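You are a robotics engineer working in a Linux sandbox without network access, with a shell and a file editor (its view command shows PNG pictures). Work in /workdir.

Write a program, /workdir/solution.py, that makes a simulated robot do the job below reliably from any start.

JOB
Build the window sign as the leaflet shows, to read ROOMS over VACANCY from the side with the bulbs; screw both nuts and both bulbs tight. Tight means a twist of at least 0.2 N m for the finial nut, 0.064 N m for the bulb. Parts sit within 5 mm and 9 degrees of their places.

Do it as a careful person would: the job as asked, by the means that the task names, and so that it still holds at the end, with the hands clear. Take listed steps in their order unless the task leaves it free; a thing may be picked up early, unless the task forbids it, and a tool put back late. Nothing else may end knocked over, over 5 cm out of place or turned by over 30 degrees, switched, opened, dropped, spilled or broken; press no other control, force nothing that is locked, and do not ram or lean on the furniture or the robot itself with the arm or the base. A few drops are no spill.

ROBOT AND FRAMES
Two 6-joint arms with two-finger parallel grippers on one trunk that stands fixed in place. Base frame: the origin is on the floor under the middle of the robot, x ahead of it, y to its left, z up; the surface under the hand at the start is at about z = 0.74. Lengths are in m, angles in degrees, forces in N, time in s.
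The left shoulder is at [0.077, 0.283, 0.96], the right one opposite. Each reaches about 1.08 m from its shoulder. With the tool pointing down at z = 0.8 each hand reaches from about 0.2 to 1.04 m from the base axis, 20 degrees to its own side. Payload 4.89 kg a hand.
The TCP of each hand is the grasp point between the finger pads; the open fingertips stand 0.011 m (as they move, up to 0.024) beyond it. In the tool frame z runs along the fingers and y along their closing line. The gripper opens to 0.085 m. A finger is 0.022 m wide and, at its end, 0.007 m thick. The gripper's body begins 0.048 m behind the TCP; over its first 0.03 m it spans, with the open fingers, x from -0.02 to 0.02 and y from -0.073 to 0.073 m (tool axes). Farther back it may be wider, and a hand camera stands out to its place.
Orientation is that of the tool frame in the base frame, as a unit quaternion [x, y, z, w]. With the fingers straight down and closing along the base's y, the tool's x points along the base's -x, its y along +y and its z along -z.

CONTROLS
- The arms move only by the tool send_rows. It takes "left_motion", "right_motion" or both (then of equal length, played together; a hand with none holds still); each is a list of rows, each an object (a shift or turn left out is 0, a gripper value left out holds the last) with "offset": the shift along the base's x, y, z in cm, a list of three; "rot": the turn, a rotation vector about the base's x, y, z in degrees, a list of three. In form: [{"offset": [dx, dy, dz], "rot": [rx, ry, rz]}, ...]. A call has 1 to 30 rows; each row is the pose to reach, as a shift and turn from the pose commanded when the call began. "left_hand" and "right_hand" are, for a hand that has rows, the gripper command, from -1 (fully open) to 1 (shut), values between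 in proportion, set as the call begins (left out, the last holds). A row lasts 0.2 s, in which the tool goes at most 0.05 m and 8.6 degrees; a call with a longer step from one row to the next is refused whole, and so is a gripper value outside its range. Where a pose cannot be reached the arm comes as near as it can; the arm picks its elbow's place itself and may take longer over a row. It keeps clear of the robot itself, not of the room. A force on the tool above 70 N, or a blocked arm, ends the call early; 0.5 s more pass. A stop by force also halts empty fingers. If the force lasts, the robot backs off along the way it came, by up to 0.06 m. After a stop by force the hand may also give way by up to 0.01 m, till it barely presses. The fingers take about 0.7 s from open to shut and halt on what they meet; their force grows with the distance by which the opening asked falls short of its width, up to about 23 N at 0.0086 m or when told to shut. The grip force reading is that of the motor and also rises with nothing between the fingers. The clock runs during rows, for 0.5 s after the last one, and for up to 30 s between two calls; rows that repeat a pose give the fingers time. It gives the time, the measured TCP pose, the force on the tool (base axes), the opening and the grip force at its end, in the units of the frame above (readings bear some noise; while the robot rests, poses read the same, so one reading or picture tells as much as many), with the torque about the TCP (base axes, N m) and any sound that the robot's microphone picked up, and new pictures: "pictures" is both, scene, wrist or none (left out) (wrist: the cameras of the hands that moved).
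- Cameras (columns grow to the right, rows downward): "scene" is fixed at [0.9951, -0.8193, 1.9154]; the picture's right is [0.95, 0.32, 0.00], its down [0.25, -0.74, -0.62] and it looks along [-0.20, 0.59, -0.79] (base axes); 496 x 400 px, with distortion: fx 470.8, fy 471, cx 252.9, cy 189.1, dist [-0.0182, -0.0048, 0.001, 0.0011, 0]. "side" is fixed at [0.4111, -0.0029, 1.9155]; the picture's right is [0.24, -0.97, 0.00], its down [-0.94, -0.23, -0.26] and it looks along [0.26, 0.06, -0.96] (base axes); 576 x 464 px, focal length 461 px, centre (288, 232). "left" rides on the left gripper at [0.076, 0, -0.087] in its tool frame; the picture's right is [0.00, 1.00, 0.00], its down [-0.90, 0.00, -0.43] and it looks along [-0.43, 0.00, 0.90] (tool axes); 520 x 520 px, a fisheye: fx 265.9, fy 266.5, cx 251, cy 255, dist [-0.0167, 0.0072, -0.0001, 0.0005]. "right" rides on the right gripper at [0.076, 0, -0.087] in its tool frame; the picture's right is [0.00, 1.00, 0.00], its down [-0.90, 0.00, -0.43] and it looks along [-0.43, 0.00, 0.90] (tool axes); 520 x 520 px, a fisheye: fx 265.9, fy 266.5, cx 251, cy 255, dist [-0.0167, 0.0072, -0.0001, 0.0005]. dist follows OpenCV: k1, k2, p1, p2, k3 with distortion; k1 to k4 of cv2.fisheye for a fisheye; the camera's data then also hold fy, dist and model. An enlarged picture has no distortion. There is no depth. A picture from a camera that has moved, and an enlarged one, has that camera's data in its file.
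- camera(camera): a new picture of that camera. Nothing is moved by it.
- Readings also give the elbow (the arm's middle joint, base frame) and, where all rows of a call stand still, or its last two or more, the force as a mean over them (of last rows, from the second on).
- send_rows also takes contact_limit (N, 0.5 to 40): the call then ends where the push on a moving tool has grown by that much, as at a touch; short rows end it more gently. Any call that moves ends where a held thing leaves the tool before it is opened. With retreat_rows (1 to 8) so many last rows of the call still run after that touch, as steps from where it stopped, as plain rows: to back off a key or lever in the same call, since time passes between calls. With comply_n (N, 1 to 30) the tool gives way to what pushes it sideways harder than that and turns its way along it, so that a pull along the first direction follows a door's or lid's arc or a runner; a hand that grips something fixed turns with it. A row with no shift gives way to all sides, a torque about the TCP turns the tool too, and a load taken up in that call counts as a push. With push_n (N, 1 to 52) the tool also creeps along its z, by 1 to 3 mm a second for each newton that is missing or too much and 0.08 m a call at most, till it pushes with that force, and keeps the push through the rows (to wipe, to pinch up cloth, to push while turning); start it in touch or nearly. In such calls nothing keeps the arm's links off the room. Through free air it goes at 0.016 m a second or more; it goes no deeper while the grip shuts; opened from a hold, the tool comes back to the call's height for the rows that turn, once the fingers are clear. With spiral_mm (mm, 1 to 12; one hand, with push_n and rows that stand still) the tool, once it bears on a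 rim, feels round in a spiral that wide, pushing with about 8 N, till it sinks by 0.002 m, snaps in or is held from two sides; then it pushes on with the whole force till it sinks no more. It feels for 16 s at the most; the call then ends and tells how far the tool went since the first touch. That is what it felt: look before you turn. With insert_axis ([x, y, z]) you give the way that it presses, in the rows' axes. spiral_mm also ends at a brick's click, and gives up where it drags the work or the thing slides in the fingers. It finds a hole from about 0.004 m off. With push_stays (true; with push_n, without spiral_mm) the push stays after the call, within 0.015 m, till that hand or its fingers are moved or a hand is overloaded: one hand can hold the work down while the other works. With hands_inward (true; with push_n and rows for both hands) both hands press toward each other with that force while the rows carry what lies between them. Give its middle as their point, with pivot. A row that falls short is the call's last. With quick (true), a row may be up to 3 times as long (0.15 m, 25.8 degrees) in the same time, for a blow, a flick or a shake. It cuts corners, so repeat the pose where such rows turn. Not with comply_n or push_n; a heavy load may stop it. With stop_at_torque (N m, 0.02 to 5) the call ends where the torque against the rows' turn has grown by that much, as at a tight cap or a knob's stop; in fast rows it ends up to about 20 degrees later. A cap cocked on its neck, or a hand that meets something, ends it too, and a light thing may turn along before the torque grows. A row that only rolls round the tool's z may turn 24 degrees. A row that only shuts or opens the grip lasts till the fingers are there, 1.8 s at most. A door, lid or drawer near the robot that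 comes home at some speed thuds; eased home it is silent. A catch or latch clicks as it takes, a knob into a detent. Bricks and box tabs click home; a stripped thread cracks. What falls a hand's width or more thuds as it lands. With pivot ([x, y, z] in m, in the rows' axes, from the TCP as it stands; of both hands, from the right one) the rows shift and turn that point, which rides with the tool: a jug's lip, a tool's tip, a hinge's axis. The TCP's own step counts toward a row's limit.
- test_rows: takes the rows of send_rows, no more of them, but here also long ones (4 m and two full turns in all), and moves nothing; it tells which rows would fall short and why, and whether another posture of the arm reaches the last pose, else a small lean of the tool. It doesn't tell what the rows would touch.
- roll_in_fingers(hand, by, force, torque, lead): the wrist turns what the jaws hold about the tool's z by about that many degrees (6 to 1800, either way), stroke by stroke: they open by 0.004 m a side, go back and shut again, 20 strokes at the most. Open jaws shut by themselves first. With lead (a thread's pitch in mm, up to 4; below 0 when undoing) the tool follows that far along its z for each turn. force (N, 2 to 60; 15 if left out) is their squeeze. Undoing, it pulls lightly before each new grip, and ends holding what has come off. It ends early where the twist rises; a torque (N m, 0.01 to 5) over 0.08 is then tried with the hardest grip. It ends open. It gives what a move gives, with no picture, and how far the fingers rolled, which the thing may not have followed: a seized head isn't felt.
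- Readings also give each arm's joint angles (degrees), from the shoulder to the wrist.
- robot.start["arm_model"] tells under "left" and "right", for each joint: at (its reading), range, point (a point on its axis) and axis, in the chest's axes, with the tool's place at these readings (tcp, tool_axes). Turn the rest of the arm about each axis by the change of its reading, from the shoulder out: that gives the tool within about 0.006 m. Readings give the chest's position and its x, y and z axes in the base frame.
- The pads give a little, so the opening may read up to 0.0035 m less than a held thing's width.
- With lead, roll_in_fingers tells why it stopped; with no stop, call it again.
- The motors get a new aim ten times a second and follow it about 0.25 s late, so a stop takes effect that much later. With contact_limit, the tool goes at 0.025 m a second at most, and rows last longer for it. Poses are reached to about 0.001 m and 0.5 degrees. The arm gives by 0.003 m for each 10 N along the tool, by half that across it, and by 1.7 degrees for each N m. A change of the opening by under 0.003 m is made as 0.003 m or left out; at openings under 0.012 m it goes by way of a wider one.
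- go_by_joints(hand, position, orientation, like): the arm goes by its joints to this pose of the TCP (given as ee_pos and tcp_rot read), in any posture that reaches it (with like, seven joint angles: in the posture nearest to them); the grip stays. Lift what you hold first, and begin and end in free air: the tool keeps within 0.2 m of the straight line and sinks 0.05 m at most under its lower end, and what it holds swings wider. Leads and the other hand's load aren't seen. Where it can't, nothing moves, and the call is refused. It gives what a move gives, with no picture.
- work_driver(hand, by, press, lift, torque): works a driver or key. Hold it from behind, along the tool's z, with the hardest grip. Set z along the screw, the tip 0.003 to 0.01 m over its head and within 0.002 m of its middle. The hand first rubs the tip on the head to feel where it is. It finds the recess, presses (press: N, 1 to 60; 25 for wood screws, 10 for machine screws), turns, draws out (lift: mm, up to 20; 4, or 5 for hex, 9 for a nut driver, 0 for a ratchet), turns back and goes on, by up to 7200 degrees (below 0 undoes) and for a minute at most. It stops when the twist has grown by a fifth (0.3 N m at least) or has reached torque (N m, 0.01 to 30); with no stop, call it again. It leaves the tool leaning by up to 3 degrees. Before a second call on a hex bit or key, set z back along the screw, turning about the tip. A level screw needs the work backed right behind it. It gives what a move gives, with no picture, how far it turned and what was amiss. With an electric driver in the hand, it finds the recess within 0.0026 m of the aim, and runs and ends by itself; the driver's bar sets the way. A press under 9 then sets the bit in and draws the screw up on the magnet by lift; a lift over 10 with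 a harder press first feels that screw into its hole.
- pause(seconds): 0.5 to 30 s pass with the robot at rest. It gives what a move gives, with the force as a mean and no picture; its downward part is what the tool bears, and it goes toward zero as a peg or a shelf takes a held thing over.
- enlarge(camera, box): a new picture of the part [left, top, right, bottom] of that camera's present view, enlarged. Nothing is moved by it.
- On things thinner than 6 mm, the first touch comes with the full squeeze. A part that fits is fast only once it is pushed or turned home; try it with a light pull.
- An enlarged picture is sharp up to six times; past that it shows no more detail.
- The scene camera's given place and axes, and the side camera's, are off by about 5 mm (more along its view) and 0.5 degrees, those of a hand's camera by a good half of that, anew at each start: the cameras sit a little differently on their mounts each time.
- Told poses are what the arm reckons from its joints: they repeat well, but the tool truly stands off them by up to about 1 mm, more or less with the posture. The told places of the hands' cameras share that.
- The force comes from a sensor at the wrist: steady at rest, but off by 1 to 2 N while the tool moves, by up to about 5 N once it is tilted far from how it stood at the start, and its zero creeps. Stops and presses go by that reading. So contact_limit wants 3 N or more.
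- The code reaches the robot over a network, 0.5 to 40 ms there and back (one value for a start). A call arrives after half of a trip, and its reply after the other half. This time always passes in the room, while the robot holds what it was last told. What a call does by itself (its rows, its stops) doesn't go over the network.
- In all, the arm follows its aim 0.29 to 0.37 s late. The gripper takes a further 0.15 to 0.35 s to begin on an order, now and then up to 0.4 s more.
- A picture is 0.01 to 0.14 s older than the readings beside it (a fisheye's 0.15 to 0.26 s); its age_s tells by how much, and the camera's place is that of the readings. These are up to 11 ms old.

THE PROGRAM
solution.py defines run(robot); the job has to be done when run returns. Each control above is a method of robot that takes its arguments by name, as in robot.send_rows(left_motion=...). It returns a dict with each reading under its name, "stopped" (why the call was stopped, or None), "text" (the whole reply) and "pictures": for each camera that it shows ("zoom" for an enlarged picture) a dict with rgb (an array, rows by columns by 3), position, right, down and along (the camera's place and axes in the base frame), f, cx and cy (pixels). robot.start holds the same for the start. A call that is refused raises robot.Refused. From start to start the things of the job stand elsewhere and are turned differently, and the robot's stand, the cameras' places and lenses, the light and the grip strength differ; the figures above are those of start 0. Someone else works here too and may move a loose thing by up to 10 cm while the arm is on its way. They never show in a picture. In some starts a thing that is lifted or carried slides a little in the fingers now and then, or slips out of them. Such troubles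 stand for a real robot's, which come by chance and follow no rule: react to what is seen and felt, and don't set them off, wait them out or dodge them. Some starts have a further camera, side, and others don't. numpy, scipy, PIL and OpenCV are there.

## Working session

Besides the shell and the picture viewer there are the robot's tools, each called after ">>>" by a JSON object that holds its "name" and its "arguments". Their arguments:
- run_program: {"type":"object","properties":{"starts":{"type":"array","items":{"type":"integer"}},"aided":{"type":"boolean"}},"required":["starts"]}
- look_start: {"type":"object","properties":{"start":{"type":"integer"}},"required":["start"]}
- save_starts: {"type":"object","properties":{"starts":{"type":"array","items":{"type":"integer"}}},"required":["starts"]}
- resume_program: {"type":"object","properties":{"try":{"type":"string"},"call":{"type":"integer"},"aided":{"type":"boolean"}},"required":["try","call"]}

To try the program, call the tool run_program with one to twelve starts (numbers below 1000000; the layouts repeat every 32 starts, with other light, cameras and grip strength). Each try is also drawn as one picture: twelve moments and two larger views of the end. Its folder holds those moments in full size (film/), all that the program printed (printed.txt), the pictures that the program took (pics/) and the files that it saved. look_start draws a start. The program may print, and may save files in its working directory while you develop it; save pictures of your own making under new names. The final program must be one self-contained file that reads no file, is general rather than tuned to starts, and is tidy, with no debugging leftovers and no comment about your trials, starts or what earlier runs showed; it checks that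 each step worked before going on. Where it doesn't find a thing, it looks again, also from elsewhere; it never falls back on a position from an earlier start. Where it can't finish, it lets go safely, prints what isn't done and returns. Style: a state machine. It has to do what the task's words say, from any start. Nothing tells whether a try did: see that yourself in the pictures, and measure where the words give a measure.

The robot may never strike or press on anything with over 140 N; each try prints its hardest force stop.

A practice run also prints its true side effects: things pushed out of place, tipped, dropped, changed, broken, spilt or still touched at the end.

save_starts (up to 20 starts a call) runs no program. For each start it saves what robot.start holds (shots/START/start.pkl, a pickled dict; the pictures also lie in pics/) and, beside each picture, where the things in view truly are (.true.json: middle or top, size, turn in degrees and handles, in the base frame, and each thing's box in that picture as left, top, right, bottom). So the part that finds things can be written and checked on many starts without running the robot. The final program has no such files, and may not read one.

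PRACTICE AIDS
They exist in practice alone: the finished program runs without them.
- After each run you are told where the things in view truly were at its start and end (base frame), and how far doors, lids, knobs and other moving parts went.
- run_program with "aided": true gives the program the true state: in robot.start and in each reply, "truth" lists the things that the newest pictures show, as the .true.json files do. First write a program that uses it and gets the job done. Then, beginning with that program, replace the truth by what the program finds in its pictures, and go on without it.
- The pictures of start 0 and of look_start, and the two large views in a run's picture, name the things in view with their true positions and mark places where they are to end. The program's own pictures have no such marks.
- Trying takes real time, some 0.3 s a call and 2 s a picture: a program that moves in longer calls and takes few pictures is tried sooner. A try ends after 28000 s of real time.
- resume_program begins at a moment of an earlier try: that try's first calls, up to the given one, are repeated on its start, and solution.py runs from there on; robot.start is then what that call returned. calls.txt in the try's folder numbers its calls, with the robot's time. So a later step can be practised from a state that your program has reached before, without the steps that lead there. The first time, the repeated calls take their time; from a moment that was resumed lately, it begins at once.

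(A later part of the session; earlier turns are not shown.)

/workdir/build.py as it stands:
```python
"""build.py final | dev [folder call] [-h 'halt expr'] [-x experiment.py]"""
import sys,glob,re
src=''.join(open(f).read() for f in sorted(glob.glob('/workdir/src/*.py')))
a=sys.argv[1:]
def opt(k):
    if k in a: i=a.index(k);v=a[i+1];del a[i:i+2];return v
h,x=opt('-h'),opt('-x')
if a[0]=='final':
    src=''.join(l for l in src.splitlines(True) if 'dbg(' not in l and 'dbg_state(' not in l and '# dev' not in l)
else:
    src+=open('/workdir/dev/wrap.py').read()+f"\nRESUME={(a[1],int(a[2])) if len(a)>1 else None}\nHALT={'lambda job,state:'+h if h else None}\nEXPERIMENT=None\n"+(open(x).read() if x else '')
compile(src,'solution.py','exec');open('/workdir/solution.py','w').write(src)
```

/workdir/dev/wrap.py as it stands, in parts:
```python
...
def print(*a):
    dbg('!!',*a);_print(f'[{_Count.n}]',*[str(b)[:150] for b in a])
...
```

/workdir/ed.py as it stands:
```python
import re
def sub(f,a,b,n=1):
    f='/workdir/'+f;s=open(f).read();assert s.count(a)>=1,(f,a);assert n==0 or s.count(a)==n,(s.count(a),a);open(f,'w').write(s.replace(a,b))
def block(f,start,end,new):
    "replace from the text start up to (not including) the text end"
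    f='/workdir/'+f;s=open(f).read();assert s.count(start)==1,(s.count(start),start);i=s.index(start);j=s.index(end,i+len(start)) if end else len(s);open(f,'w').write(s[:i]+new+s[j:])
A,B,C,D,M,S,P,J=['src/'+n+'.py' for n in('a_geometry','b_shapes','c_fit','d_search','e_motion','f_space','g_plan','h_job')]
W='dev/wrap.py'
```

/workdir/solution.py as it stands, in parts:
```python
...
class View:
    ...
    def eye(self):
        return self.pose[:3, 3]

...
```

>>> {"name": "run_program", "arguments": {"starts": [16,17,18,19,20,21,22,23,24,25]}}

```text
start 16: the program ran to its end; ended at 2463 s after 843 calls; force stops 0; side effects: none; picture: runs/040_start16/film.png
truly, at the start (base frame, m): sign foot middle [0.723, -0.133, 0.803], turned -90.0 degrees; letter v tile middle [0.836, 0.163, 0.772], turned 102.0 degrees; letter a tile middle [0.795, 0.238, 0.772], turned -143.0 degrees; letter c tile middle [0.598, 0.003, 0.772], turned -135.0 degrees; letter a tile middle [0.602, -0.068, 0.772], turned 130.0 degrees; letter n tile middle [0.825, -0.031, 0.772], turned -107.0 degrees; letter c tile middle [0.66, 0.196, 0.772], turned 126.0 degrees; letter y tile middle [0.476, -0.149, 0.772], turned -68.0 degrees; top rail middle [0.533, -0.121, 0.75], turned -88.0 degrees; rooms board middle [0.816, -0.508, 0.786], turned -63.0 degrees; pillar middle [0.678, -0.539, 0.773], turned -129.0 degrees; pillar middle [0.644, -0.495, 0.773], turned 150.0 degrees; finial nut middle [0.905, -0.316, 0.754], turned -44.0 degrees; bulb middle [0.563, -0.443, 0.752], turned 90.0 degrees; finial nut middle [0.608, -0.305, 0.754], turned -84.0 degrees; bulb middle [0.54, -0.384, 0.752], turned -87.0 degrees
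truly, at the end (base frame, m): sign foot middle [0.722, -0.133, 0.803], turned -90.0 degrees; letter v tile middle [0.741, 0.002, 0.8], turned -90.0 degrees; letter a tile middle [0.742, -0.133, 0.8], turned -90.0 degrees; letter c tile middle [0.741, -0.088, 0.8], turned -90.0 degrees; letter a tile middle [0.742, -0.043, 0.8], turned -90.0 degrees; letter n tile middle [0.741, -0.178, 0.8], turned -90.0 degrees; letter c tile middle [0.741, -0.223, 0.8], turned -90.0 degrees; letter y tile middle [0.477, -0.149, 0.772], turned -66.0 degrees; top rail middle [0.533, -0.121, 0.75], turned -88.0 degrees; rooms board middle [0.816, -0.508, 0.786], turned -63.0 degrees; pillar middle [0.678, -0.539, 0.773], turned -129.0 degrees; pillar middle [0.644, -0.495, 0.773], turned 150.0 degrees; finial nut middle [0.905, -0.316, 0.754], turned -44.0 degrees; bulb middle [0.69, -0.315, 0.794], turned -58.0 degrees; finial nut middle [0.608, -0.305, 0.754], turned -84.0 degrees; bulb middle [0.69, 0.049, 0.794], turned -154.0 degrees
examine: the tile is not where it was
examine: the tile is not where it was
Stopping: not found: a tile
Not done: tile Y, left pillar, right pillar, rail, left nut, right nut, board

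start 17: the program ran to its end; ended at 3368 s after 1579 calls; force stops 0; side effects: none; picture: runs/040_start17/film.png
truly, at the start (base frame, m): sign foot middle [0.868, 0.06, 0.803], turned -90.0 degrees; letter v tile middle [1.001, 0.272, 0.772], turned 45.0 degrees; letter a tile middle [0.856, 0.561, 0.772], turned 14.0 degrees; letter c tile middle [0.787, 0.441, 0.772], turned -5.0 degrees; letter a tile middle [0.793, 0.344, 0.772], turned -27.0 degrees; letter n tile middle [1.037, 0.33, 0.772], turned 94.0 degrees; letter c tile middle [0.766, 0.187, 0.772], turned 86.0 degrees; letter y tile middle [0.627, 0.238, 0.772], turned 104.0 degrees; top rail middle [0.682, 0.042, 0.75], turned -90.0 degrees; rooms board middle [0.866, -0.31, 0.786], turned -79.0 degrees; pillar middle [0.71, -0.424, 0.773], turned -60.0 degrees; pillar middle [0.777, -0.228, 0.773], turned 7.0 degrees; finial nut middle [0.763, -0.426, 0.754], turned -80.0 degrees; bulb middle [0.764, -0.146, 0.752], turned 112.0 degrees; finial nut middle [0.714, -0.226, 0.754], turned 150.0 degrees; bulb middle [0.721, -0.288, 0.752], turned 89.0 degrees
truly, at the end (base frame, m): sign foot middle [0.867, 0.06, 0.803], turned -90.0 degrees; letter v tile middle [0.887, 0.195, 0.8], turned -90.0 degrees; letter a tile middle [0.887, 0.059, 0.8], turned -90.0 degrees; letter c tile middle [0.886, -0.031, 0.8], turned -90.0 degrees; letter a tile middle [0.887, 0.149, 0.8], turned -90.0 degrees; letter n tile middle [0.886, 0.015, 0.8], turned -90.0 degrees; letter c tile middle [0.887, 0.105, 0.8], turned -91.0 degrees; letter y tile middle [0.886, -0.076, 0.8], turned -90.0 degrees; top rail middle [0.887, 0.06, 0.844], turned 90.0 degrees; rooms board middle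 [0.866, -0.31, 0.786], turned -79.0 degrees; pillar middle [0.887, -0.122, 0.801], turned -142.0 degrees; pillar middle [0.888, 0.241, 0.801], turned -12.0 degrees; finial nut middle [0.728, 0.0, 0.754], turned 121.0 degrees; bulb middle [0.836, 0.242, 0.794], turned 121.0 degrees; finial nut middle [0.887, -0.122, 0.868], turned 133.0 degrees; bulb middle [0.835, -0.122, 0.794], turned 133.0 degrees
insert: the foot is not where it was
approach: the foot is not where it was
approach: the foot is not where it was
approach: the foot is not where it was
approach: the foot is not where it was
approach: the foot is not where it was
approach: the foot is not where it was
approach: the foot is not where it was
approach: the foot is not where it was
approach: the foot is not where it was
approach: the foot is not where it was
approach: the foot is not where it was
approach: the foot is not where it was
approach: the foot is not where it was
approach: the foot is not where it was
approach: the foot is not where it was
approach: the foot is not where it was
approach: the foot is not where it was
approach: the foot is not where it was
approach: the foot is not where it was
approach: the foot is not where it was
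approach: the foot is not where it was
approach: the foot is not where it was
approach: the foot is not where it was
approach: the foot is not where it was
approach: the foot is not where it was
Stopping: too many attempts failed
Not done: left nut, board

start 18: the program ran to its end; ended at 3430 s after 1298 calls; force stops 0; side effects: none; picture: runs/040_start18/film.png
truly, at the start (base frame, m): sign foot middle [0.776, 0.065, 0.803], turned -86.0 degrees; letter v tile middle [0.842, 0.356, 0.772], turned -93.0 degrees; letter a tile middle [0.894, 0.573, 0.772], turned 76.0 degrees; letter c tile middle [0.852, 0.499, 0.772], turned -54.0 degrees; letter a tile middle [0.665, 0.354, 0.772], turned -96.0 degrees; letter n tile middle [0.51, 0.5, 0.772], turned -110.0 degrees; letter c tile middle [0.488, 0.343, 0.772], turned 41.0 degrees; letter y tile middle [0.653, 0.436, 0.772], turned 143.0 degrees; top rail middle [0.603, 0.034, 0.75], turned 75.0 degrees; rooms board middle [0.894, -0.272, 0.786], turned -81.0 degrees; pillar middle [0.738, -0.233, 0.773], turned -7.0 degrees; pillar middle [0.51, -0.436, 0.773], turned -135.0 degrees; finial nut middle [0.536, -0.218, 0.754], turned 153.0 degrees; bulb middle [0.484, -0.282, 0.752], turned 135.0 degrees; finial nut middle [0.614, -0.253, 0.754], turned 70.0 degrees; bulb middle [0.73, -0.288, 0.752], turned 109.0 degrees
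truly, at the end (base frame, m): sign foot middle [0.775, 0.065, 0.803], turned -86.0 degrees; letter v tile middle [0.784, 0.2, 0.8], turned -86.0 degrees; letter a tile middle [0.788, 0.156, 0.8], turned -86.0 degrees; letter c tile middle [0.792, 0.111, 0.8], turned -86.0 degrees; letter a tile middle [0.794, 0.066, 0.8], turned -86.0 degrees; letter n tile middle [0.798, 0.022, 0.8], turned -86.0 degrees; letter c tile middle [0.801, -0.024, 0.8], turned -86.0 degrees; letter y tile middle [0.804, -0.068, 0.8], turned -86.0 degrees; top rail middle [0.794, 0.067, 0.844], turned 94.0 degrees; rooms board middle [0.894, -0.272, 0.786], turned -81.0 degrees; pillar middle [0.782, 0.248, 0.801], turned -179.0 degrees; pillar middle [0.808, -0.115, 0.801], turned -23.0 degrees; finial nut middle [0.863, -0.13, 0.751], turned 39.0 degrees; bulb middle [0.73, 0.244, 0.794], turned -55.0 degrees; finial nut middle [0.659, 0.0, 0.754], turned 175.0 degrees; bulb middle [0.756, -0.119, 0.794], turned 129.0 degrees
pick: the fingers missed the bulb
pick: the nut is not where it was
inspect: the right nut does not sit
approach: the foot is not where it was
approach: the foot is not where it was
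approach: the foot is not where it was
draw_out: the nut cannot be reached
draw_out: the nut cannot be reached
draw_out: the nut cannot be reached
approach: the foot is not where it was
draw_out: the nut cannot be reached
approach: the foot is not where it was
draw_out: the nut cannot be reached
approach: the foot is not where it was
draw_out: the nut cannot be reached
approach: the foot is not where it was
draw_out: the nut cannot be reached
approach: the foot is not where it was
draw_out: the nut cannot be reached
approach: the foot is not where it was
draw_out: the nut cannot be reached
approach: the foot is not where it was
draw_out: the nut cannot be reached
approach: the foot is not where it was
draw_out: the nut cannot be reached
approach: the foot is not where it was
Stopping: too many attempts failed
Not done: left nut, right nut, board

start 19: the program ran to its end; ended at 3593 s after 1494 calls; force stops 0; side effects: none; picture: runs/040_start19/film.png
truly, at the start (base frame, m): sign foot middle [0.818, -0.14, 0.803], turned -90.0 degrees; letter v tile middle [0.893, 0.353, 0.772], turned -106.0 degrees; letter a tile middle [0.605, -0.122, 0.772], turned 17.0 degrees; letter c tile middle [0.614, 0.15, 0.772], turned -98.0 degrees; letter a tile middle [0.973, 0.215, 0.772], turned -127.0 degrees; letter n tile middle [0.621, -0.066, 0.772], turned 157.0 degrees; letter c tile middle [0.913, -0.182, 0.772], turned 9.0 degrees; letter y tile middle [0.723, 0.115, 0.772], turned -67.0 degrees; top rail middle [0.705, -0.129, 0.75], turned 83.0 degrees; rooms board middle [0.868, -0.485, 0.786], turned -90.0 degrees; pillar middle [0.914, -0.237, 0.773], turned 20.0 degrees; pillar middle [1.033, -0.394, 0.773], turned -78.0 degrees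; finial nut middle [0.725, -0.414, 0.754], turned -25.0 degrees; bulb middle [0.767, -0.486, 0.752], turned -56.0 degrees; finial nut middle [0.646, -0.419, 0.754], turned -87.0 degrees; bulb middle [0.66, -0.487, 0.752], turned -70.0 degrees
truly, at the end (base frame, m): sign foot middle [0.82, -0.14, 0.803], turned -89.0 degrees; letter v tile middle [0.837, -0.004, 0.8], turned -89.0 degrees; letter a tile middle [0.839, -0.14, 0.8], turned -89.0 degrees; letter c tile middle [0.839, -0.095, 0.8], turned -89.0 degrees; letter a tile middle [0.837, -0.05, 0.8], turned -89.0 degrees; letter n tile middle [0.841, -0.184, 0.8], turned -89.0 degrees; letter c tile middle [0.841, -0.229, 0.8], turned -89.0 degrees; letter y tile middle [0.842, -0.274, 0.8], turned -89.0 degrees; top rail middle [0.84, -0.138, 0.844], turned 91.0 degrees; rooms board middle [0.868, -0.485, 0.786], turned -90.0 degrees; pillar middle [0.843, -0.321, 0.801], turned 95.0 degrees; pillar middle [0.836, 0.043, 0.801], turned 11.0 degrees; finial nut middle [0.621, 0.0, 0.754], turned 85.0 degrees; bulb middle [0.792, -0.322, 0.794], turned -61.0 degrees; finial nut middle [1.164, -0.347, 0.754], turned -115.0 degrees; bulb middle [0.784, 0.042, 0.794], turned -128.0 degrees
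approach: stopped in row 6 (right hand): the held thing left the tool; the commanded pose is now the measured one
pick: stopped in row 3 (left hand): the held thing left the tool; the commanded pose is now the measured one
inspect: the right nut does not sit
inspect: the right nut does not sit
pick: stopped in row 1 (right hand): the force on the tool changed by as much as was asked; the commanded pose now lies on the row's line, as far along as the tool got
draw_out: the nut cannot be reached
approach: the hand cannot look at the foot
approach: the hand cannot look at the foot
draw_out: the nut cannot be reached
draw_out: the nut cannot be reached
approach: the hand cannot look at the foot
draw_out: the nut cannot be reached
approach: the hand cannot look at the foot
draw_out: the nut cannot be reached
approach: the hand cannot look at the foot
draw_out: the nut cannot be reached
approach: the hand cannot look at the foot
set_down: the nut has left the fingers
approach: the hand cannot look at the foot
approach: the hand cannot look at the foot
approach: the hand cannot look at the foot
approach: the hand cannot look at the foot
approach: the hand cannot look at the foot
approach: the hand cannot look at the foot
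approach: the hand cannot look at the foot
draw_out: the nut cannot be reached
Stopping: too many attempts failed
Not done: left nut, right nut, board

start 20: the program ran to its end; ended at 5664 s after 2348 calls; force stops 1, the hardest at 86 N; side effects: none; picture: runs/040_start20/film.png
truly, at the start (base frame, m): sign foot middle [0.87, -0.093, 0.803], turned -89.0 degrees; letter v tile middle [0.795, 0.167, 0.772], turned 123.0 degrees; letter a tile middle [1.015, 0.165, 0.772], turned -41.0 degrees; letter c tile middle [0.749, 0.042, 0.772], turned -140.0 degrees; letter a tile middle [1.003, 0.3, 0.772], turned 82.0 degrees; letter n tile middle [0.788, 0.384, 0.772], turned -91.0 degrees; letter c tile middle [0.668, 0.399, 0.772], turned 163.0 degrees; letter y tile middle [0.687, 0.442, 0.772], turned -175.0 degrees; top rail middle [0.753, -0.228, 0.75], turned -89.0 degrees; rooms board middle [0.959, -0.418, 0.786], turned -72.0 degrees; pillar middle [0.671, -0.151, 0.773], turned -107.0 degrees; pillar middle [0.985, -0.103, 0.773], turned 17.0 degrees; finial nut middle [0.702, -0.014, 0.754], turned 6.0 degrees; bulb middle [0.659, -0.398, 0.752], turned -64.0 degrees; finial nut middle [0.863, -0.406, 0.754], turned -50.0 degrees; bulb middle [0.837, -0.336, 0.752], turned -77.0 degrees
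truly, at the end (base frame, m): sign foot middle [0.87, -0.093, 0.803], turned -88.0 degrees; letter v tile middle [0.885, 0.043, 0.8], turned -88.0 degrees; letter a tile middle [0.889, -0.092, 0.8], turned -88.0 degrees; letter c tile middle [0.891, -0.182, 0.8], turned -88.0 degrees; letter a tile middle [0.887, -0.002, 0.8], turned -88.0 degrees; letter n tile middle [0.89, -0.138, 0.8], turned -88.0 degrees; letter c tile middle [0.888, -0.047, 0.8], turned -88.0 degrees; letter y tile middle [0.892, -0.227, 0.8], turned -88.0 degrees; top rail middle [0.89, -0.093, 0.844], turned 92.0 degrees; rooms board middle [0.959, -0.418, 0.786], turned -72.0 degrees; pillar middle [0.895, -0.275, 0.801], turned -26.0 degrees; pillar middle [0.885, 0.09, 0.801], turned 115.0 degrees; finial nut middle [0.701, -0.014, 0.754], turned 13.0 degrees; bulb middle [0.843, -0.276, 0.794], turned -155.0 degrees; finial nut middle [0.676, -0.09, 0.754], turned -171.0 degrees; bulb middle [0.833, 0.088, 0.794], turned -146.0 degrees
approach: stopped in row 8 (right hand): the force on the tool passed its limit at 86 N (the readings are from after the stop); the commanded pose is now the measured one
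Stopping: too many attempts failed
Not done: left nut, right nut, board

start 21: the program ran to its end; ended at 3037 s after 1459 calls; force stops 0; side effects: none; picture: runs/040_start21/film.png
truly, at the start (base frame, m): sign foot middle [0.774, -0.047, 0.803], turned -90.0 degrees; letter v tile middle [0.616, 0.486, 0.772], turned -49.0 degrees; letter a tile middle [0.532, 0.186, 0.772], turned -87.0 degrees; letter c tile middle [0.67, 0.169, 0.772], turned -171.0 degrees; letter a tile middle [0.714, 0.313, 0.772], turned -123.0 degrees; letter n tile middle [0.867, 0.193, 0.772], turned -71.0 degrees; letter c tile middle [0.715, 0.406, 0.772], turned 12.0 degrees; letter y tile middle [0.655, -0.102, 0.772], turned -171.0 degrees; top rail middle [0.55, -0.066, 0.75], turned -88.0 degrees; rooms board middle [0.835, -0.413, 0.786], turned -99.0 degrees; pillar middle [0.552, -0.452, 0.773], turned 159.0 degrees; pillar middle [0.879, -0.206, 0.773], turned 16.0 degrees; finial nut middle [0.619, -0.352, 0.754], turned 11.0 degrees; bulb middle [0.721, -0.525, 0.752], turned -139.0 degrees; finial nut middle [0.725, -0.346, 0.754], turned 159.0 degrees; bulb middle [0.633, -0.244, 0.752], turned 132.0 degrees
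truly, at the end (base frame, m): sign foot middle [0.773, -0.047, 0.803], turned -90.0 degrees; letter v tile middle [0.792, 0.088, 0.8], turned -90.0 degrees; letter a tile middle [0.793, 0.044, 0.8], turned -90.0 degrees; letter c tile middle [0.793, -0.001, 0.8], turned -90.0 degrees; letter a tile middle [0.793, -0.046, 0.8], turned -90.0 degrees; letter n tile middle [0.792, -0.092, 0.8], turned -90.0 degrees; letter c tile middle [0.793, -0.137, 0.8], turned -90.0 degrees; letter y tile middle [0.792, -0.181, 0.8], turned -90.0 degrees; top rail middle [0.793, -0.047, 0.844], turned -90.0 degrees; rooms board middle [0.835, -0.413, 0.786], turned -99.0 degrees; pillar middle [0.793, -0.229, 0.801], turned -90.0 degrees; pillar middle [0.793, 0.135, 0.801], turned -43.0 degrees; finial nut middle [0.794, -0.229, 0.868], turned 4.0 degrees; bulb middle [0.741, 0.135, 0.794], turned -131.0 degrees; finial nut middle [0.665, 0.233, 0.754], turned -84.0 degrees; bulb middle [0.742, -0.229, 0.794], turned 117.0 degrees
inspect: the left nut does not sit
approach: row 2 steps farther than a row can; nothing moved
approach: row 2 steps farther than a row can; nothing moved
approach: row 2 steps farther than a row can; nothing moved
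approach: the foot is not where it was
approach: the foot is not where it was
approach: the foot is not where it was
approach: the foot is not where it was
approach: the foot is not where it was
pick: the nut is not where it was
approach: the foot is not where it was
approach: the foot is not where it was
approach: the foot is not where it was
approach: the foot is not where it was
approach: the foot is not where it was
approach: the foot is not where it was
approach: the foot is not where it was
approach: the foot is not where it was
approach: the foot is not where it was
approach: the foot is not where it was
approach: the foot is not where it was
approach: the foot is not where it was
approach: the foot is not where it was
approach: the foot is not where it was
approach: the foot is not where it was
approach: the foot is not where it was
Stopping: too many attempts failed
put_down: row 1 steps farther than a row can; nothing moved
Not done: left nut, board

start 22: the program ran to its end; ended at 3243 s after 1508 calls; force stops 0; side effects: none; picture: runs/040_start22/film.png
truly, at the start (base frame, m): sign foot middle [0.793, 0.051, 0.803], turned -86.0 degrees; letter v tile middle [0.976, 0.327, 0.772], turned -158.0 degrees; letter a tile middle [0.635, 0.112, 0.772], turned 66.0 degrees; letter c tile middle [0.688, 0.288, 0.772], turned -142.0 degrees; letter a tile middle [0.698, 0.409, 0.772], turned 166.0 degrees; letter n tile middle [0.902, 0.464, 0.772], turned 105.0 degrees; letter c tile middle [0.579, 0.152, 0.772], turned -85.0 degrees; letter y tile middle [0.58, 0.25, 0.772], turned -68.0 degrees; top rail middle [0.569, -0.098, 0.75], turned 89.0 degrees; rooms board middle [0.818, -0.285, 0.786], turned -90.0 degrees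; pillar middle [0.745, -0.361, 0.773], turned 121.0 degrees; pillar middle [0.749, -0.202, 0.773], turned -75.0 degrees; finial nut middle [0.652, -0.055, 0.754], turned -35.0 degrees; bulb middle [0.652, -0.262, 0.752], turned -10.0 degrees; finial nut middle [0.626, -0.425, 0.754], turned -134.0 degrees; bulb middle [0.891, -0.192, 0.752], turned 127.0 degrees
truly, at the end (base frame, m): sign foot middle [0.792, 0.051, 0.803], turned -86.0 degrees; letter v tile middle [0.802, 0.187, 0.8], turned -86.0 degrees; letter a tile middle [0.811, 0.052, 0.8], turned -86.0 degrees; letter c tile middle [0.808, 0.098, 0.8], turned -86.0 degrees; letter a tile middle [0.805, 0.142, 0.8], turned -86.0 degrees; letter n tile middle [0.814, 0.007, 0.8], turned -86.0 degrees; letter c tile middle [0.817, -0.037, 0.8], turned -86.0 degrees; letter y tile middle [0.82, -0.082, 0.8], turned -86.0 degrees; top rail middle [0.811, 0.052, 0.844], turned 94.0 degrees; rooms board middle [0.818, -0.285, 0.786], turned -90.0 degrees; pillar middle [0.824, -0.13, 0.801], turned -137.0 degrees; pillar middle [0.8, 0.234, 0.801], turned -102.0 degrees; finial nut middle [0.586, 0.0, 0.754], turned -79.0 degrees; bulb middle [0.747, 0.23, 0.794], turned -66.0 degrees; finial nut middle [0.824, -0.129, 0.868], turned -146.0 degrees; bulb middle [0.773, -0.133, 0.794], turned 129.0 degrees
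approach: the foot is not where it was
approach: the foot is not where it was
approach: the hand fell short
approach: the foot is not where it was
approach: the foot is not where it was
approach: the foot is not where it was
approach: the foot is not where it was
approach: the foot is not where it was
approach: the foot is not where it was
approach: the foot is not where it was
approach: the foot is not where it was
approach: the foot is not where it was
approach: the foot is not where it was
approach: the foot is not where it was
approach: the foot is not where it was
approach: the foot is not where it was
approach: the foot is not where it was
approach: the foot is not where it was
approach: the foot is not where it was
approach: the foot is not where it was
approach: the foot is not where it was
approach: the foot is not where it was
approach: the foot is not where it was
approach: the foot is not where it was
approach: the foot is not where it was
approach: the foot is not where it was
Stopping: too many attempts failed
Not done: left nut, board

start 23: the program ran to its end; ended at 2888 s after 1396 calls; force stops 1, the hardest at 70 N; side effects: none; picture: runs/040_start23/film.png
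truly, at the start (base frame, m): sign foot middle [0.887, -0.061, 0.803], turned -93.0 degrees; letter v tile middle [0.942, 0.244, 0.772], turned -90.0 degrees; letter a tile middle [0.735, 0.083, 0.772], turned 22.0 degrees; letter c tile middle [0.794, 0.1, 0.772], turned -84.0 degrees; letter a tile middle [0.634, 0.27, 0.772], turned -38.0 degrees; letter n tile middle [0.63, 0.384, 0.772], turned -152.0 degrees; letter c tile middle [0.622, 0.085, 0.772], turned -64.0 degrees; letter y tile middle [0.79, 0.244, 0.772], turned -125.0 degrees; top rail middle [0.674, -0.018, 0.75], turned -92.0 degrees; rooms board middle [0.976, -0.411, 0.786], turned -104.0 degrees; pillar middle [0.781, -0.078, 0.773], turned 151.0 degrees; pillar middle [1.044, -0.273, 0.773], turned -131.0 degrees; finial nut middle [0.807, -0.567, 0.754], turned 42.0 degrees; bulb middle [0.804, -0.358, 0.752], turned 129.0 degrees; finial nut middle [0.764, -0.285, 0.754], turned -139.0 degrees; bulb middle [0.726, -0.37, 0.752], turned 137.0 degrees
truly, at the end (base frame, m): sign foot middle [0.871, -0.056, 0.803], turned -92.0 degrees; letter v tile middle [0.894, 0.078, 0.8], turned -92.0 degrees; letter a tile middle [0.886, -0.056, 0.8], turned -92.0 degrees; letter c tile middle [0.888, -0.011, 0.8], turned -92.0 degrees; letter a tile middle [0.889, 0.034, 0.8], turned -92.0 degrees; letter n tile middle [0.885, -0.101, 0.8], turned -92.0 degrees; letter c tile middle [0.884, -0.146, 0.8], turned -92.0 degrees; letter y tile middle [0.882, -0.191, 0.8], turned -92.0 degrees; top rail middle [0.89, -0.057, 0.844], turned 88.0 degrees; rooms board middle [0.976, -0.411, 0.786], turned -104.0 degrees; pillar middle [0.886, -0.238, 0.801], turned -137.0 degrees; pillar middle [0.896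, 0.126, 0.801], turned 78.0 degrees; finial nut middle [0.713, -0.165, 0.754], turned 116.0 degrees; bulb middle [0.845, 0.127, 0.794], turned -110.0 degrees; finial nut middle [0.728, -0.001, 0.754], turned -164.0 degrees; bulb middle [0.834, -0.237, 0.794], turned 121.0 degrees
approach: the foot is not where it was
approach: the foot is not where it was
approach: the foot is not where it was
approach: the foot is not where it was
approach: the foot is not where it was
approach: the foot is not where it was
approach: the foot is not where it was
approach: the foot is not where it was
approach: the foot is not where it was
approach: the foot is not where it was
approach: the foot is not where it was
approach: the foot is not where it was
approach: the foot is not where it was
approach: the foot is not where it was
approach: the foot is not where it was
approach: the foot is not where it was
approach: the foot is not where it was
approach: the foot is not where it was
approach: the foot is not where it was
approach: the foot is not where it was
approach: the foot is not where it was
approach: the foot is not where it was
approach: the foot is not where it was
insert: the foot is not where it was
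pick: stopped in row 2 (right hand): the force on the tool passed its limit at 70 N (the readings are from after the stop); the commanded pose is now the measured one
pick: the hand fell short
Stopping: too many attempts failed
Not done: left nut, right nut, board

start 24: the program ran to its end; ended at 4367 s after 2329 calls; force stops 1, the hardest at 105 N; side effects: none; picture: runs/040_start24/film.png
truly, at the start (base frame, m): sign foot middle [0.818, 0.01, 0.803], turned -90.0 degrees; letter v tile middle [0.89, 0.312, 0.772], turned 133.0 degrees; letter a tile middle [0.594, 0.301, 0.772], turned -76.0 degrees; letter c tile middle [0.717, 0.424, 0.747], turned 174.0 degrees; letter a tile middle [0.952, 0.231, 0.772], turned -31.0 degrees; letter n tile middle [0.702, 0.222, 0.772], turned -170.0 degrees; letter c tile middle [0.583, 0.411, 0.772], turned 79.0 degrees; letter y tile middle [0.585, 0.176, 0.772], turned -12.0 degrees; top rail middle [0.636, -0.065, 0.75], turned 88.0 degrees; rooms board middle [0.805, -0.379, 0.786], turned -81.0 degrees; pillar middle [1.036, -0.274, 0.773], turned -114.0 degrees; pillar middle [0.716, -0.069, 0.773], turned -34.0 degrees; finial nut middle [0.929, -0.05, 0.754], turned -177.0 degrees; bulb middle [0.63, -0.326, 0.752], turned -9.0 degrees; finial nut middle [0.762, -0.232, 0.754], turned 36.0 degrees; bulb middle [0.68, -0.473, 0.752], turned 49.0 degrees
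truly, at the end (base frame, m): sign foot middle [0.825, 0.008, 0.803], turned -88.0 degrees; letter v tile middle [0.835, 0.144, 0.8], turned -88.0 degrees; letter a tile middle [0.844, 0.008, 0.8], turned -88.0 degrees; letter c tile middle [0.848, -0.081, 0.8], turned -88.0 degrees; letter a tile middle [0.841, 0.098, 0.8], turned -88.0 degrees; letter n tile middle [0.846, -0.036, 0.8], turned -88.0 degrees; letter c tile middle [0.843, 0.054, 0.8], turned -88.0 degrees; letter y tile middle [0.853, -0.126, 0.8], turned -88.0 degrees; top rail middle [0.845, 0.01, 0.844], turned -87.0 degrees; rooms board middle [0.805, -0.379, 0.786], turned -81.0 degrees; pillar middle [0.853, -0.173, 0.801], turned -45.0 degrees; pillar middle [0.838, 0.191, 0.801], turned -94.0 degrees; finial nut middle [0.929, -0.05, 0.754], turned -177.0 degrees; bulb middle [0.786, 0.189, 0.794], turned -87.0 degrees; finial nut middle [0.672, -0.27, 0.754], turned -143.0 degrees; bulb middle [0.801, -0.175, 0.794], turned 116.0 degrees
approach: the hand fell short
pick: stopped in row 1 (right hand): the force on the tool changed by as much as was asked; the commanded pose now lies on the row's line, as far along as the tool got
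approach: the foot is not where it was
approach: stopped in row 11 (right hand): the force on the tool passed its limit at 105 N (the readings are from after the stop); the commanded pose is now the measured one
draw_out: the nut cannot be reached
draw_out: the nut cannot be reached
Stopping: too many attempts failed
Not done: left nut, right nut, board

start 25: the program ran to its end; ended at 2099 s after 836 calls; force stops 0; side effects: none; picture: runs/040_start25/film.png
truly, at the start (base frame, m): sign foot middle [0.679, 0.006, 0.803], turned 111.0 degrees; letter v tile middle [0.861, 0.396, 0.772], turned 148.0 degrees; letter a tile middle [0.458, 0.163, 0.772], turned -113.0 degrees; letter c tile middle [0.662, 0.451, 0.772], turned 6.0 degrees; letter a tile middle [0.491, 0.3, 0.772], turned -169.0 degrees; letter n tile middle [0.505, 0.454, 0.772], turned 136.0 degrees; letter c tile middle [0.813, 0.272, 0.772], turned -157.0 degrees; letter y tile middle [0.679, 0.539, 0.772], turned 162.0 degrees; top rail middle [0.519, 0.028, 0.75], turned -89.0 degrees; rooms board middle [0.894, -0.28, 0.786], turned -84.0 degrees; pillar middle [0.491, -0.209, 0.773], turned 80.0 degrees; pillar middle [0.697, -0.406, 0.773], turned -59.0 degrees; finial nut middle [0.465, -0.091, 0.754], turned -25.0 degrees; bulb middle [0.738, -0.29, 0.752], turned 43.0 degrees; finial nut middle [0.535, -0.313, 0.754], turned 159.0 degrees; bulb middle [0.601, -0.322, 0.752], turned -65.0 degrees
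truly, at the end (base frame, m): sign foot middle [0.678, 0.005, 0.803], turned 111.0 degrees; letter v tile middle [0.709, -0.128, 0.8], turned 111.0 degrees; letter a tile middle [0.692, -0.086, 0.8], turned 111.0 degrees; letter c tile middle [0.628, 0.083, 0.8], turned 111.0 degrees; letter a tile middle [0.66, -0.002, 0.8], turned 111.0 degrees; letter n tile middle [0.644, 0.04, 0.8], turned 111.0 degrees; letter c tile middle [0.676, -0.044, 0.8], turned 111.0 degrees; letter y tile middle [0.612, 0.124, 0.8], turned 111.0 degrees; top rail middle [0.66, -0.001, 0.844], turned -69.0 degrees; rooms board middle [0.894, -0.28, 0.786], turned -84.0 degrees; pillar middle [0.594, 0.168, 0.801], turned 59.0 degrees; pillar middle [0.724, -0.172, 0.801], turned -121.0 degrees; finial nut middle [0.595, 0.168, 0.868], turned -36.0 degrees; bulb middle [0.773, -0.153, 0.794], turned -36.0 degrees; finial nut middle [0.712, -0.135, 0.865], turned -138.0 degrees; bulb middle [0.644, 0.187, 0.794], turned -24.0 degrees
inspect: the left nut does not sit
Stopping: not found: nut
Not done: left nut, board
```

```bash
cd /workdir && diff <(grep -v "dbg\|# dev" runs/038_start200/solution.py | sed -n '/^class Bench/,/^def run/p') <(sed -n '/^class Bench/,/^def run/p' runs/040_start17/solution.py) | cut -c1-130 | head -50; python - <<'E'
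import numpy as np
g={};exec(open('/workdir/solution.py').read(),g)
frame,turn,inverse,nudged=g['frame'],g['turn'],g['inverse'],g['nudged']
rng=np.random.default_rng(0)
for reset in (False,True):
    foot=frame((800,20,740),turn((0,0,-90.3)));out=[]
    for k in range(1,35):
        pose=nudged(foot,rng.normal(0,.05,6),foot[:3,3])
        foot=pose if reset else pose@inverse(foot)@foot
        if k in(10,20,26,28,30,32,34): out.append(f'{k}: {np.abs(foot[:3,:3].T@foot[:3,:3]-np.eye(3)).max():.0e}')
    print('with reset' if reset else 'as in the failed build',out)
E
grep -n "inverse(" src/*.py | grep -v dbg | cut -c1-175
```

```text
179,184c179,184
<     def sight(self, base, views):
<         """Fit the foot, or the rail on it, afresh to close pictures."""
<         shape, others, fits = base.shape, self.cover(base), []
<         for shift in sorted(level_shifts(7.5, 2.5), key=length):
<             guess = shifted(base.pose, shift)
<             fits.append(fit(shape, guess, views, others, (2, 2, 0.5, 0.02, 0.02, 0.3), (1.5, 1, 0.7, 0.5)))
---
>     def relocate(self, thing, views, shifts, reaches=(1.5, 1, 0.7, 0.5)):
>         """The pose of a level thing, fitted from starts that are shifted so; the nearer, the more it is believed."""
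>         shape, others, fits = thing.shape, self.cover(thing), []
>         for shift in sorted(shifts, key=length):
>             guess = shifted(thing.pose, shift)
>             fits.append(fit(shape, guess, views, others, (2, 2, 0.5, 0.02, 0.02, 0.3), reaches))
187c187
<         pose, agreement = max(fits, key=lambda one: one[1] - 0.015 * length(carry(one[0], shape.middle) - base.middle))
---
>         pose, agreement = max(fits, key=lambda one: one[1] - 0.015 * length(carry(one[0], shape.middle) - thing.middle))
189c189,194
<             raise Setback(f'the {base.kind} is not where it was')
---
>             raise Setback(f'the {thing.kind} is not where it was')
>         return pose
> 
>     def sight(self, base, views):
>         """Fit the foot afresh to close pictures, or the rail; that by way of a nut, as its end is like the foot's."""
>         around = level_shifts(7.5, 2.5)
191,192c196,201
<             self.shift_foot(pose)
<         base.pose = pose
---
>             self.shift_foot(self.relocate(base, views, around))
>         else:
>             nut = min(self.all('nut'), key=lambda nut: length(views[0].project(nut.middle) - views[0].size / 2))
>             shift = (self.relocate(nut, views[:1], around) - nut.pose)[:3, 3]
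>             self.shift_foot(shifted(self.foot.pose, shift * (1, 1, 0)))
>             base.pose = self.relocate(base, views, np.outer(np.arange(-2, 3), base.pose[:3, 1]), (1, 0.7, 0.5))
as in the failed build ['10: 7e-12', '20: 4e-07', '26: 3e-04', '28: 3e-03', '30: 2e-02', '32: 2e-01', '34: 6e+00']
with reset ['10: 6e-16', '20: 1e-15', '26: 9e-16', '28: 9e-16', '30: 9e-16', '32: 1e-15', '34: 8e-16']
src/a_geometry.py:44:def inverse(pose):
src/c_fit.py:42:        self.tool = frame(np.array(picture['position']) * 1000, axes) @ inverse(CAMERA)
src/c_fit.py:89:        local = carry(inverse(self.pose), points)
src/c_fit.py:131:        points, along, weight, outward = shape.outline(carry(inverse(pose), view.eye))
src/c_fit.py:198:        drift = np.r_[middle - carry(guess, shape.middle), turn_of(pose @ inverse(guess))]
src/c_fit.py:254:            trace.offset += dot(trace.pixels - view.project(carry(foot @ inverse(seen), trace.points)), trace.normals)
src/c_fit.py:258:        drift = np.r_[np.zeros(6), lens.mount[:3, 3] - CAMERA[:3, 3], turn_of(lens.mount @ inverse(CAMERA))]
src/d_search.py:270:        face, eye = spots * (1, side, 1), carry(inverse(pose), view.eye)
src/e_motion.py:57:        self.load, self.grasp, self.span, self.slid, self.likeness = load, inverse(tool), self.width, False, 1.0
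src/e_motion.py:118:                                               'rot': turn_of(pose @ inverse(self.aim)).tolist()} for pose in part]
src/e_motion.py:138:        local = carry(inverse(camera), np.reshape(points, (-1, 3)))
src/f_space.py:22:        local = carry(inverse(pose), self.points)
src/h_job.py:97:        change = pose @ inverse(self.foot.pose)
src/h_job.py:281:        shift, tilt = carry(pose, shape.middle) - load.middle, turn_of(pose @ inverse(load.pose))
src/h_job.py:288:        arm.grasp, load.pose = inverse(view.tool) @ pose, pose
src/h_job.py:318:                arm.grasp, arm.likeness = inverse(arm.pose) @ shifted(pose, -sideways), 0.0
src/h_job.py:651:        part.pose = min(twins(part.kind, part.pose), key=lambda pose: length(turn_of(pose @ inverse(self.move.start))))
src/h_job.py:704:        part, space, held = arm.load, self.space(), [Grip(inverse(arm.grasp), arm.span, 0)]
src/h_job.py:709:                self.goal = inverse(self.base(self.seat).pose) @ goal
src/h_job.py:728:        pose, grip = exchange(giver, Grip(inverse(giver.grasp), giver.span, 0), part.kind, Space([]))
src/h_job.py:729:        self.travel(giver, pose @ inverse(giver.grasp))
src/h_job.py:759:        self.travel(arm, shifted(self.goal @ inverse(arm.grasp), HOVER * Z))
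src/h_job.py:763:        tool = self.goal @ inverse(arm.grasp)
src/h_job.py:774:        return shifted(self.base(self.seat).pose @ self.goal @ inverse(self.arm.grasp), lift * Z)
src/h_job.py:825:            error = turn_of(arm.pose @ inverse(tool))[2]
src/h_job.py:863:        off = carry(inverse(final) @ pose, shape.hull) - shape.hull
```

```bash
cd /workdir
python - <<'E'
from ed import *
sub(A,'''def inverse(pose):
    return frame(-pose[:3, :3].T @ pose[:3, 3], pose[:3, :3].T)
''','''def inverse(pose):
    """The exact inverse, with which rounding errors do not build up in a pose that is corrected again and again."""
    return np.linalg.inv(pose)
''')
E
python build.py final; python - <<'E'
import numpy as np
g={};exec(open('/workdir/solution.py').read(),g)
frame,turn,inverse,nudged=g['frame'],g['turn'],g['inverse'],g['nudged']
rng=np.random.default_rng(0)
foot=frame((800,20,740),turn((0,0,-90.3)));rider=foot@frame((3,4,50))
for k in range(1,1001):
    pose=nudged(foot,rng.normal(0,.05,6),foot[:3,3]);c=pose@inverse(foot);foot,rider=c@foot,c@rider
print([np.abs(p[:3,:3].T@p[:3,:3]-np.eye(3)).max() for p in (foot,rider)],foot[3])
E
cat runs/040_start16/printed.txt; ls runs/040_start16/pics | wc -l
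```

```text
[np.float64(2.220446049250313e-14), np.float64(2.220446049250313e-14)] [0. 0. 0. 1.]
examine: the tile is not where it was
examine: the tile is not where it was
Stopping: not found: a tile
Not done: tile Y, left pillar, right pillar, rail, left nut, right nut, board
560
```

View /workdir/runs/040_start16/film.png

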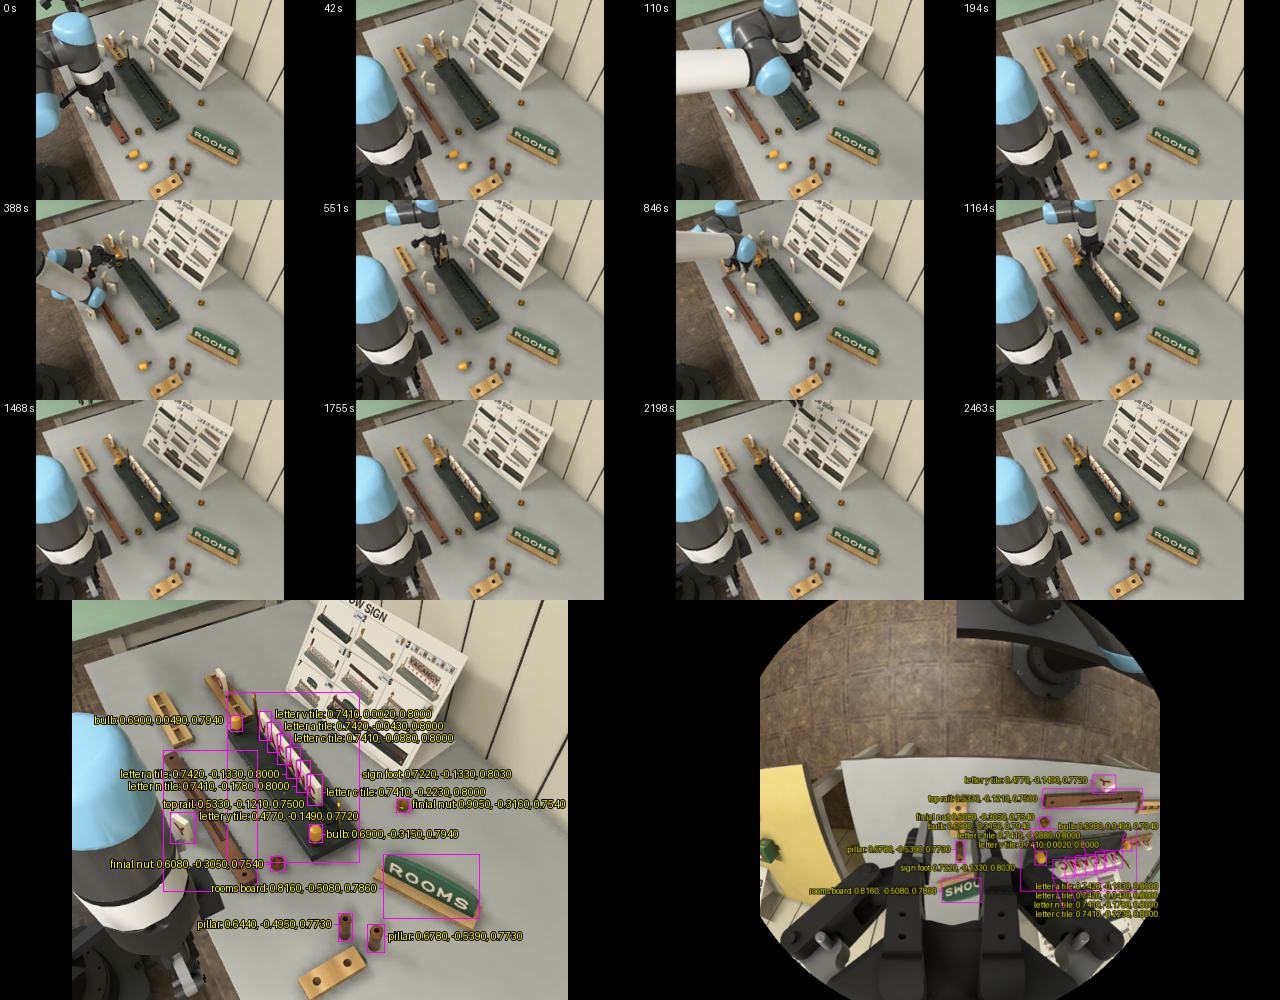

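```bash
cd /workdir && grep -n "def table_top" -A26 src/d_search.py; python build.py dev -h "state=='examine'" && tail -2 solution.py
```

```text
181:def table_top(views):
182-    """The near and the far corner of the part of the table on which things can stand."""
183-    votes = Votes(views, (300, -900), (1400, 900), 6.0)
184-    patches, _ = ndimage.label(votes.layer('paper', TABLE) > 0.6)
185-    spots = votes.spots[patches == np.bincount(patches[patches > 0], minlength=1).argmax(), :2]
186-    return np.percentile(spots, 0.3, 0) + (-20, 40), np.percentile(spots, 99.7, 0) - (50, 40)
187-
188-
189-def find(kind, count, views, known, rests, low, high, least=0.5, hints=()):
190-    """The things of a kind that the views bear out best between two corners, up to a count, beside the known ones."""
191-    shape, fallen = SHAPES[kind], rests is FALLEN.get(kind)
192-    votes = Votes(views, low - shape.radius, high + shape.radius, 6.0 if shape.radius > 60 else 3.0)
193-    proposals = [(score, Thing(kind, pose)) for rest in rests
194-                 for score, pose in votes.proposals(shape, rest, yaw_steps(shape, rest, 2.5 * votes.pitch))]
195-    guesses = (thing.pose for _, thing in sorted(proposals, key=lambda proposal: -proposal[0])
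196-               if ((low < thing.middle[:2]) & (thing.middle[:2] < high)).all()
197-               and not overlaps(thing, known, 4.0 * fallen) and not hovers(thing, known, 10))
198-    checked = [confirm(kind, guess, views, known) for guess in itertools.islice(guesses, 2 * count + 3 + len(rests))]
199-    checked.sort(key=lambda one: -one[1])
200-    if fallen and all(quality < 0.85 for _, quality in checked):
201-        likely = [thing.pose for thing, quality in checked[:4] if quality > 0.1]
202-        checked += [confirm(kind, pose, views, known, askew=True) for pose in (*hints, *likely)]
203-        thing, quality = max(checked, key=lambda one: one[1], default=(None, 0))
204-        if kind in LONG and 0.3 < quality < 0.9:
205-            turned = (spun(thing.pose, shape, vector) for vector in (0 * X, 90 * X, 180 * X))
206-            checked += [confirm(kind, pose, views, known, askew=True) for pose in turned]
207-    found = []
HALT=lambda job,state:state=='examine'
EXPERIMENT=None
```

>>> {"name": "run_program", "arguments": {"starts": [16]}}

```text
start 16: the program ran to its end; ended at 207 s after 74 calls; force stops 0; side effects: none; picture: runs/041_start16/film.png
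truly, at the start (base frame, m): sign foot middle [0.723, -0.133, 0.803], turned -90.0 degrees; letter v tile middle [0.836, 0.163, 0.772], turned 102.0 degrees; letter a tile middle [0.795, 0.238, 0.772], turned -143.0 degrees; letter c tile middle [0.598, 0.003, 0.772], turned -135.0 degrees; letter a tile middle [0.602, -0.068, 0.772], turned 130.0 degrees; letter n tile middle [0.825, -0.031, 0.772], turned -107.0 degrees; letter c tile middle [0.66, 0.196, 0.772], turned 126.0 degrees; letter y tile middle [0.476, -0.149, 0.772], turned -68.0 degrees; top rail middle [0.533, -0.121, 0.75], turned -88.0 degrees; rooms board middle [0.816, -0.508, 0.786], turned -63.0 degrees; pillar middle [0.678, -0.539, 0.773], turned -129.0 degrees; pillar middle [0.644, -0.495, 0.773], turned 150.0 degrees; finial nut middle [0.905, -0.316, 0.754], turned -44.0 degrees; bulb middle [0.563, -0.443, 0.752], turned 90.0 degrees; finial nut middle [0.608, -0.305, 0.754], turned -84.0 degrees; bulb middle [0.54, -0.384, 0.752], turned -87.0 degrees
truly, at the end (base frame, m): sign foot middle [0.723, -0.133, 0.803], turned -90.0 degrees; letter v tile middle [0.836, 0.163, 0.772], turned 102.0 degrees; letter a tile middle [0.795, 0.238, 0.772], turned -143.0 degrees; letter c tile middle [0.598, 0.003, 0.772], turned -135.0 degrees; letter a tile middle [0.602, -0.068, 0.772], turned 130.0 degrees; letter n tile middle [0.825, -0.031, 0.772], turned -107.0 degrees; letter c tile middle [0.66, 0.196, 0.772], turned 126.0 degrees; letter y tile middle [0.476, -0.149, 0.772], turned -68.0 degrees; top rail middle [0.533, -0.121, 0.75], turned -88.0 degrees; rooms board middle [0.816, -0.508, 0.786], turned -63.0 degrees; pillar middle [0.678, -0.539, 0.773], turned -129.0 degrees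; pillar middle [0.644, -0.495, 0.773], turned 150.0 degrees; finial nut middle [0.905, -0.316, 0.754], turned -44.0 degrees; bulb middle [0.563, -0.443, 0.752], turned 90.0 degrees; finial nut middle [0.608, -0.305, 0.754], turned -84.0 degrees; bulb middle [0.54, -0.384, 0.752], turned -87.0 degrees
[74] halted
real 231 calls 74 pics 27
```

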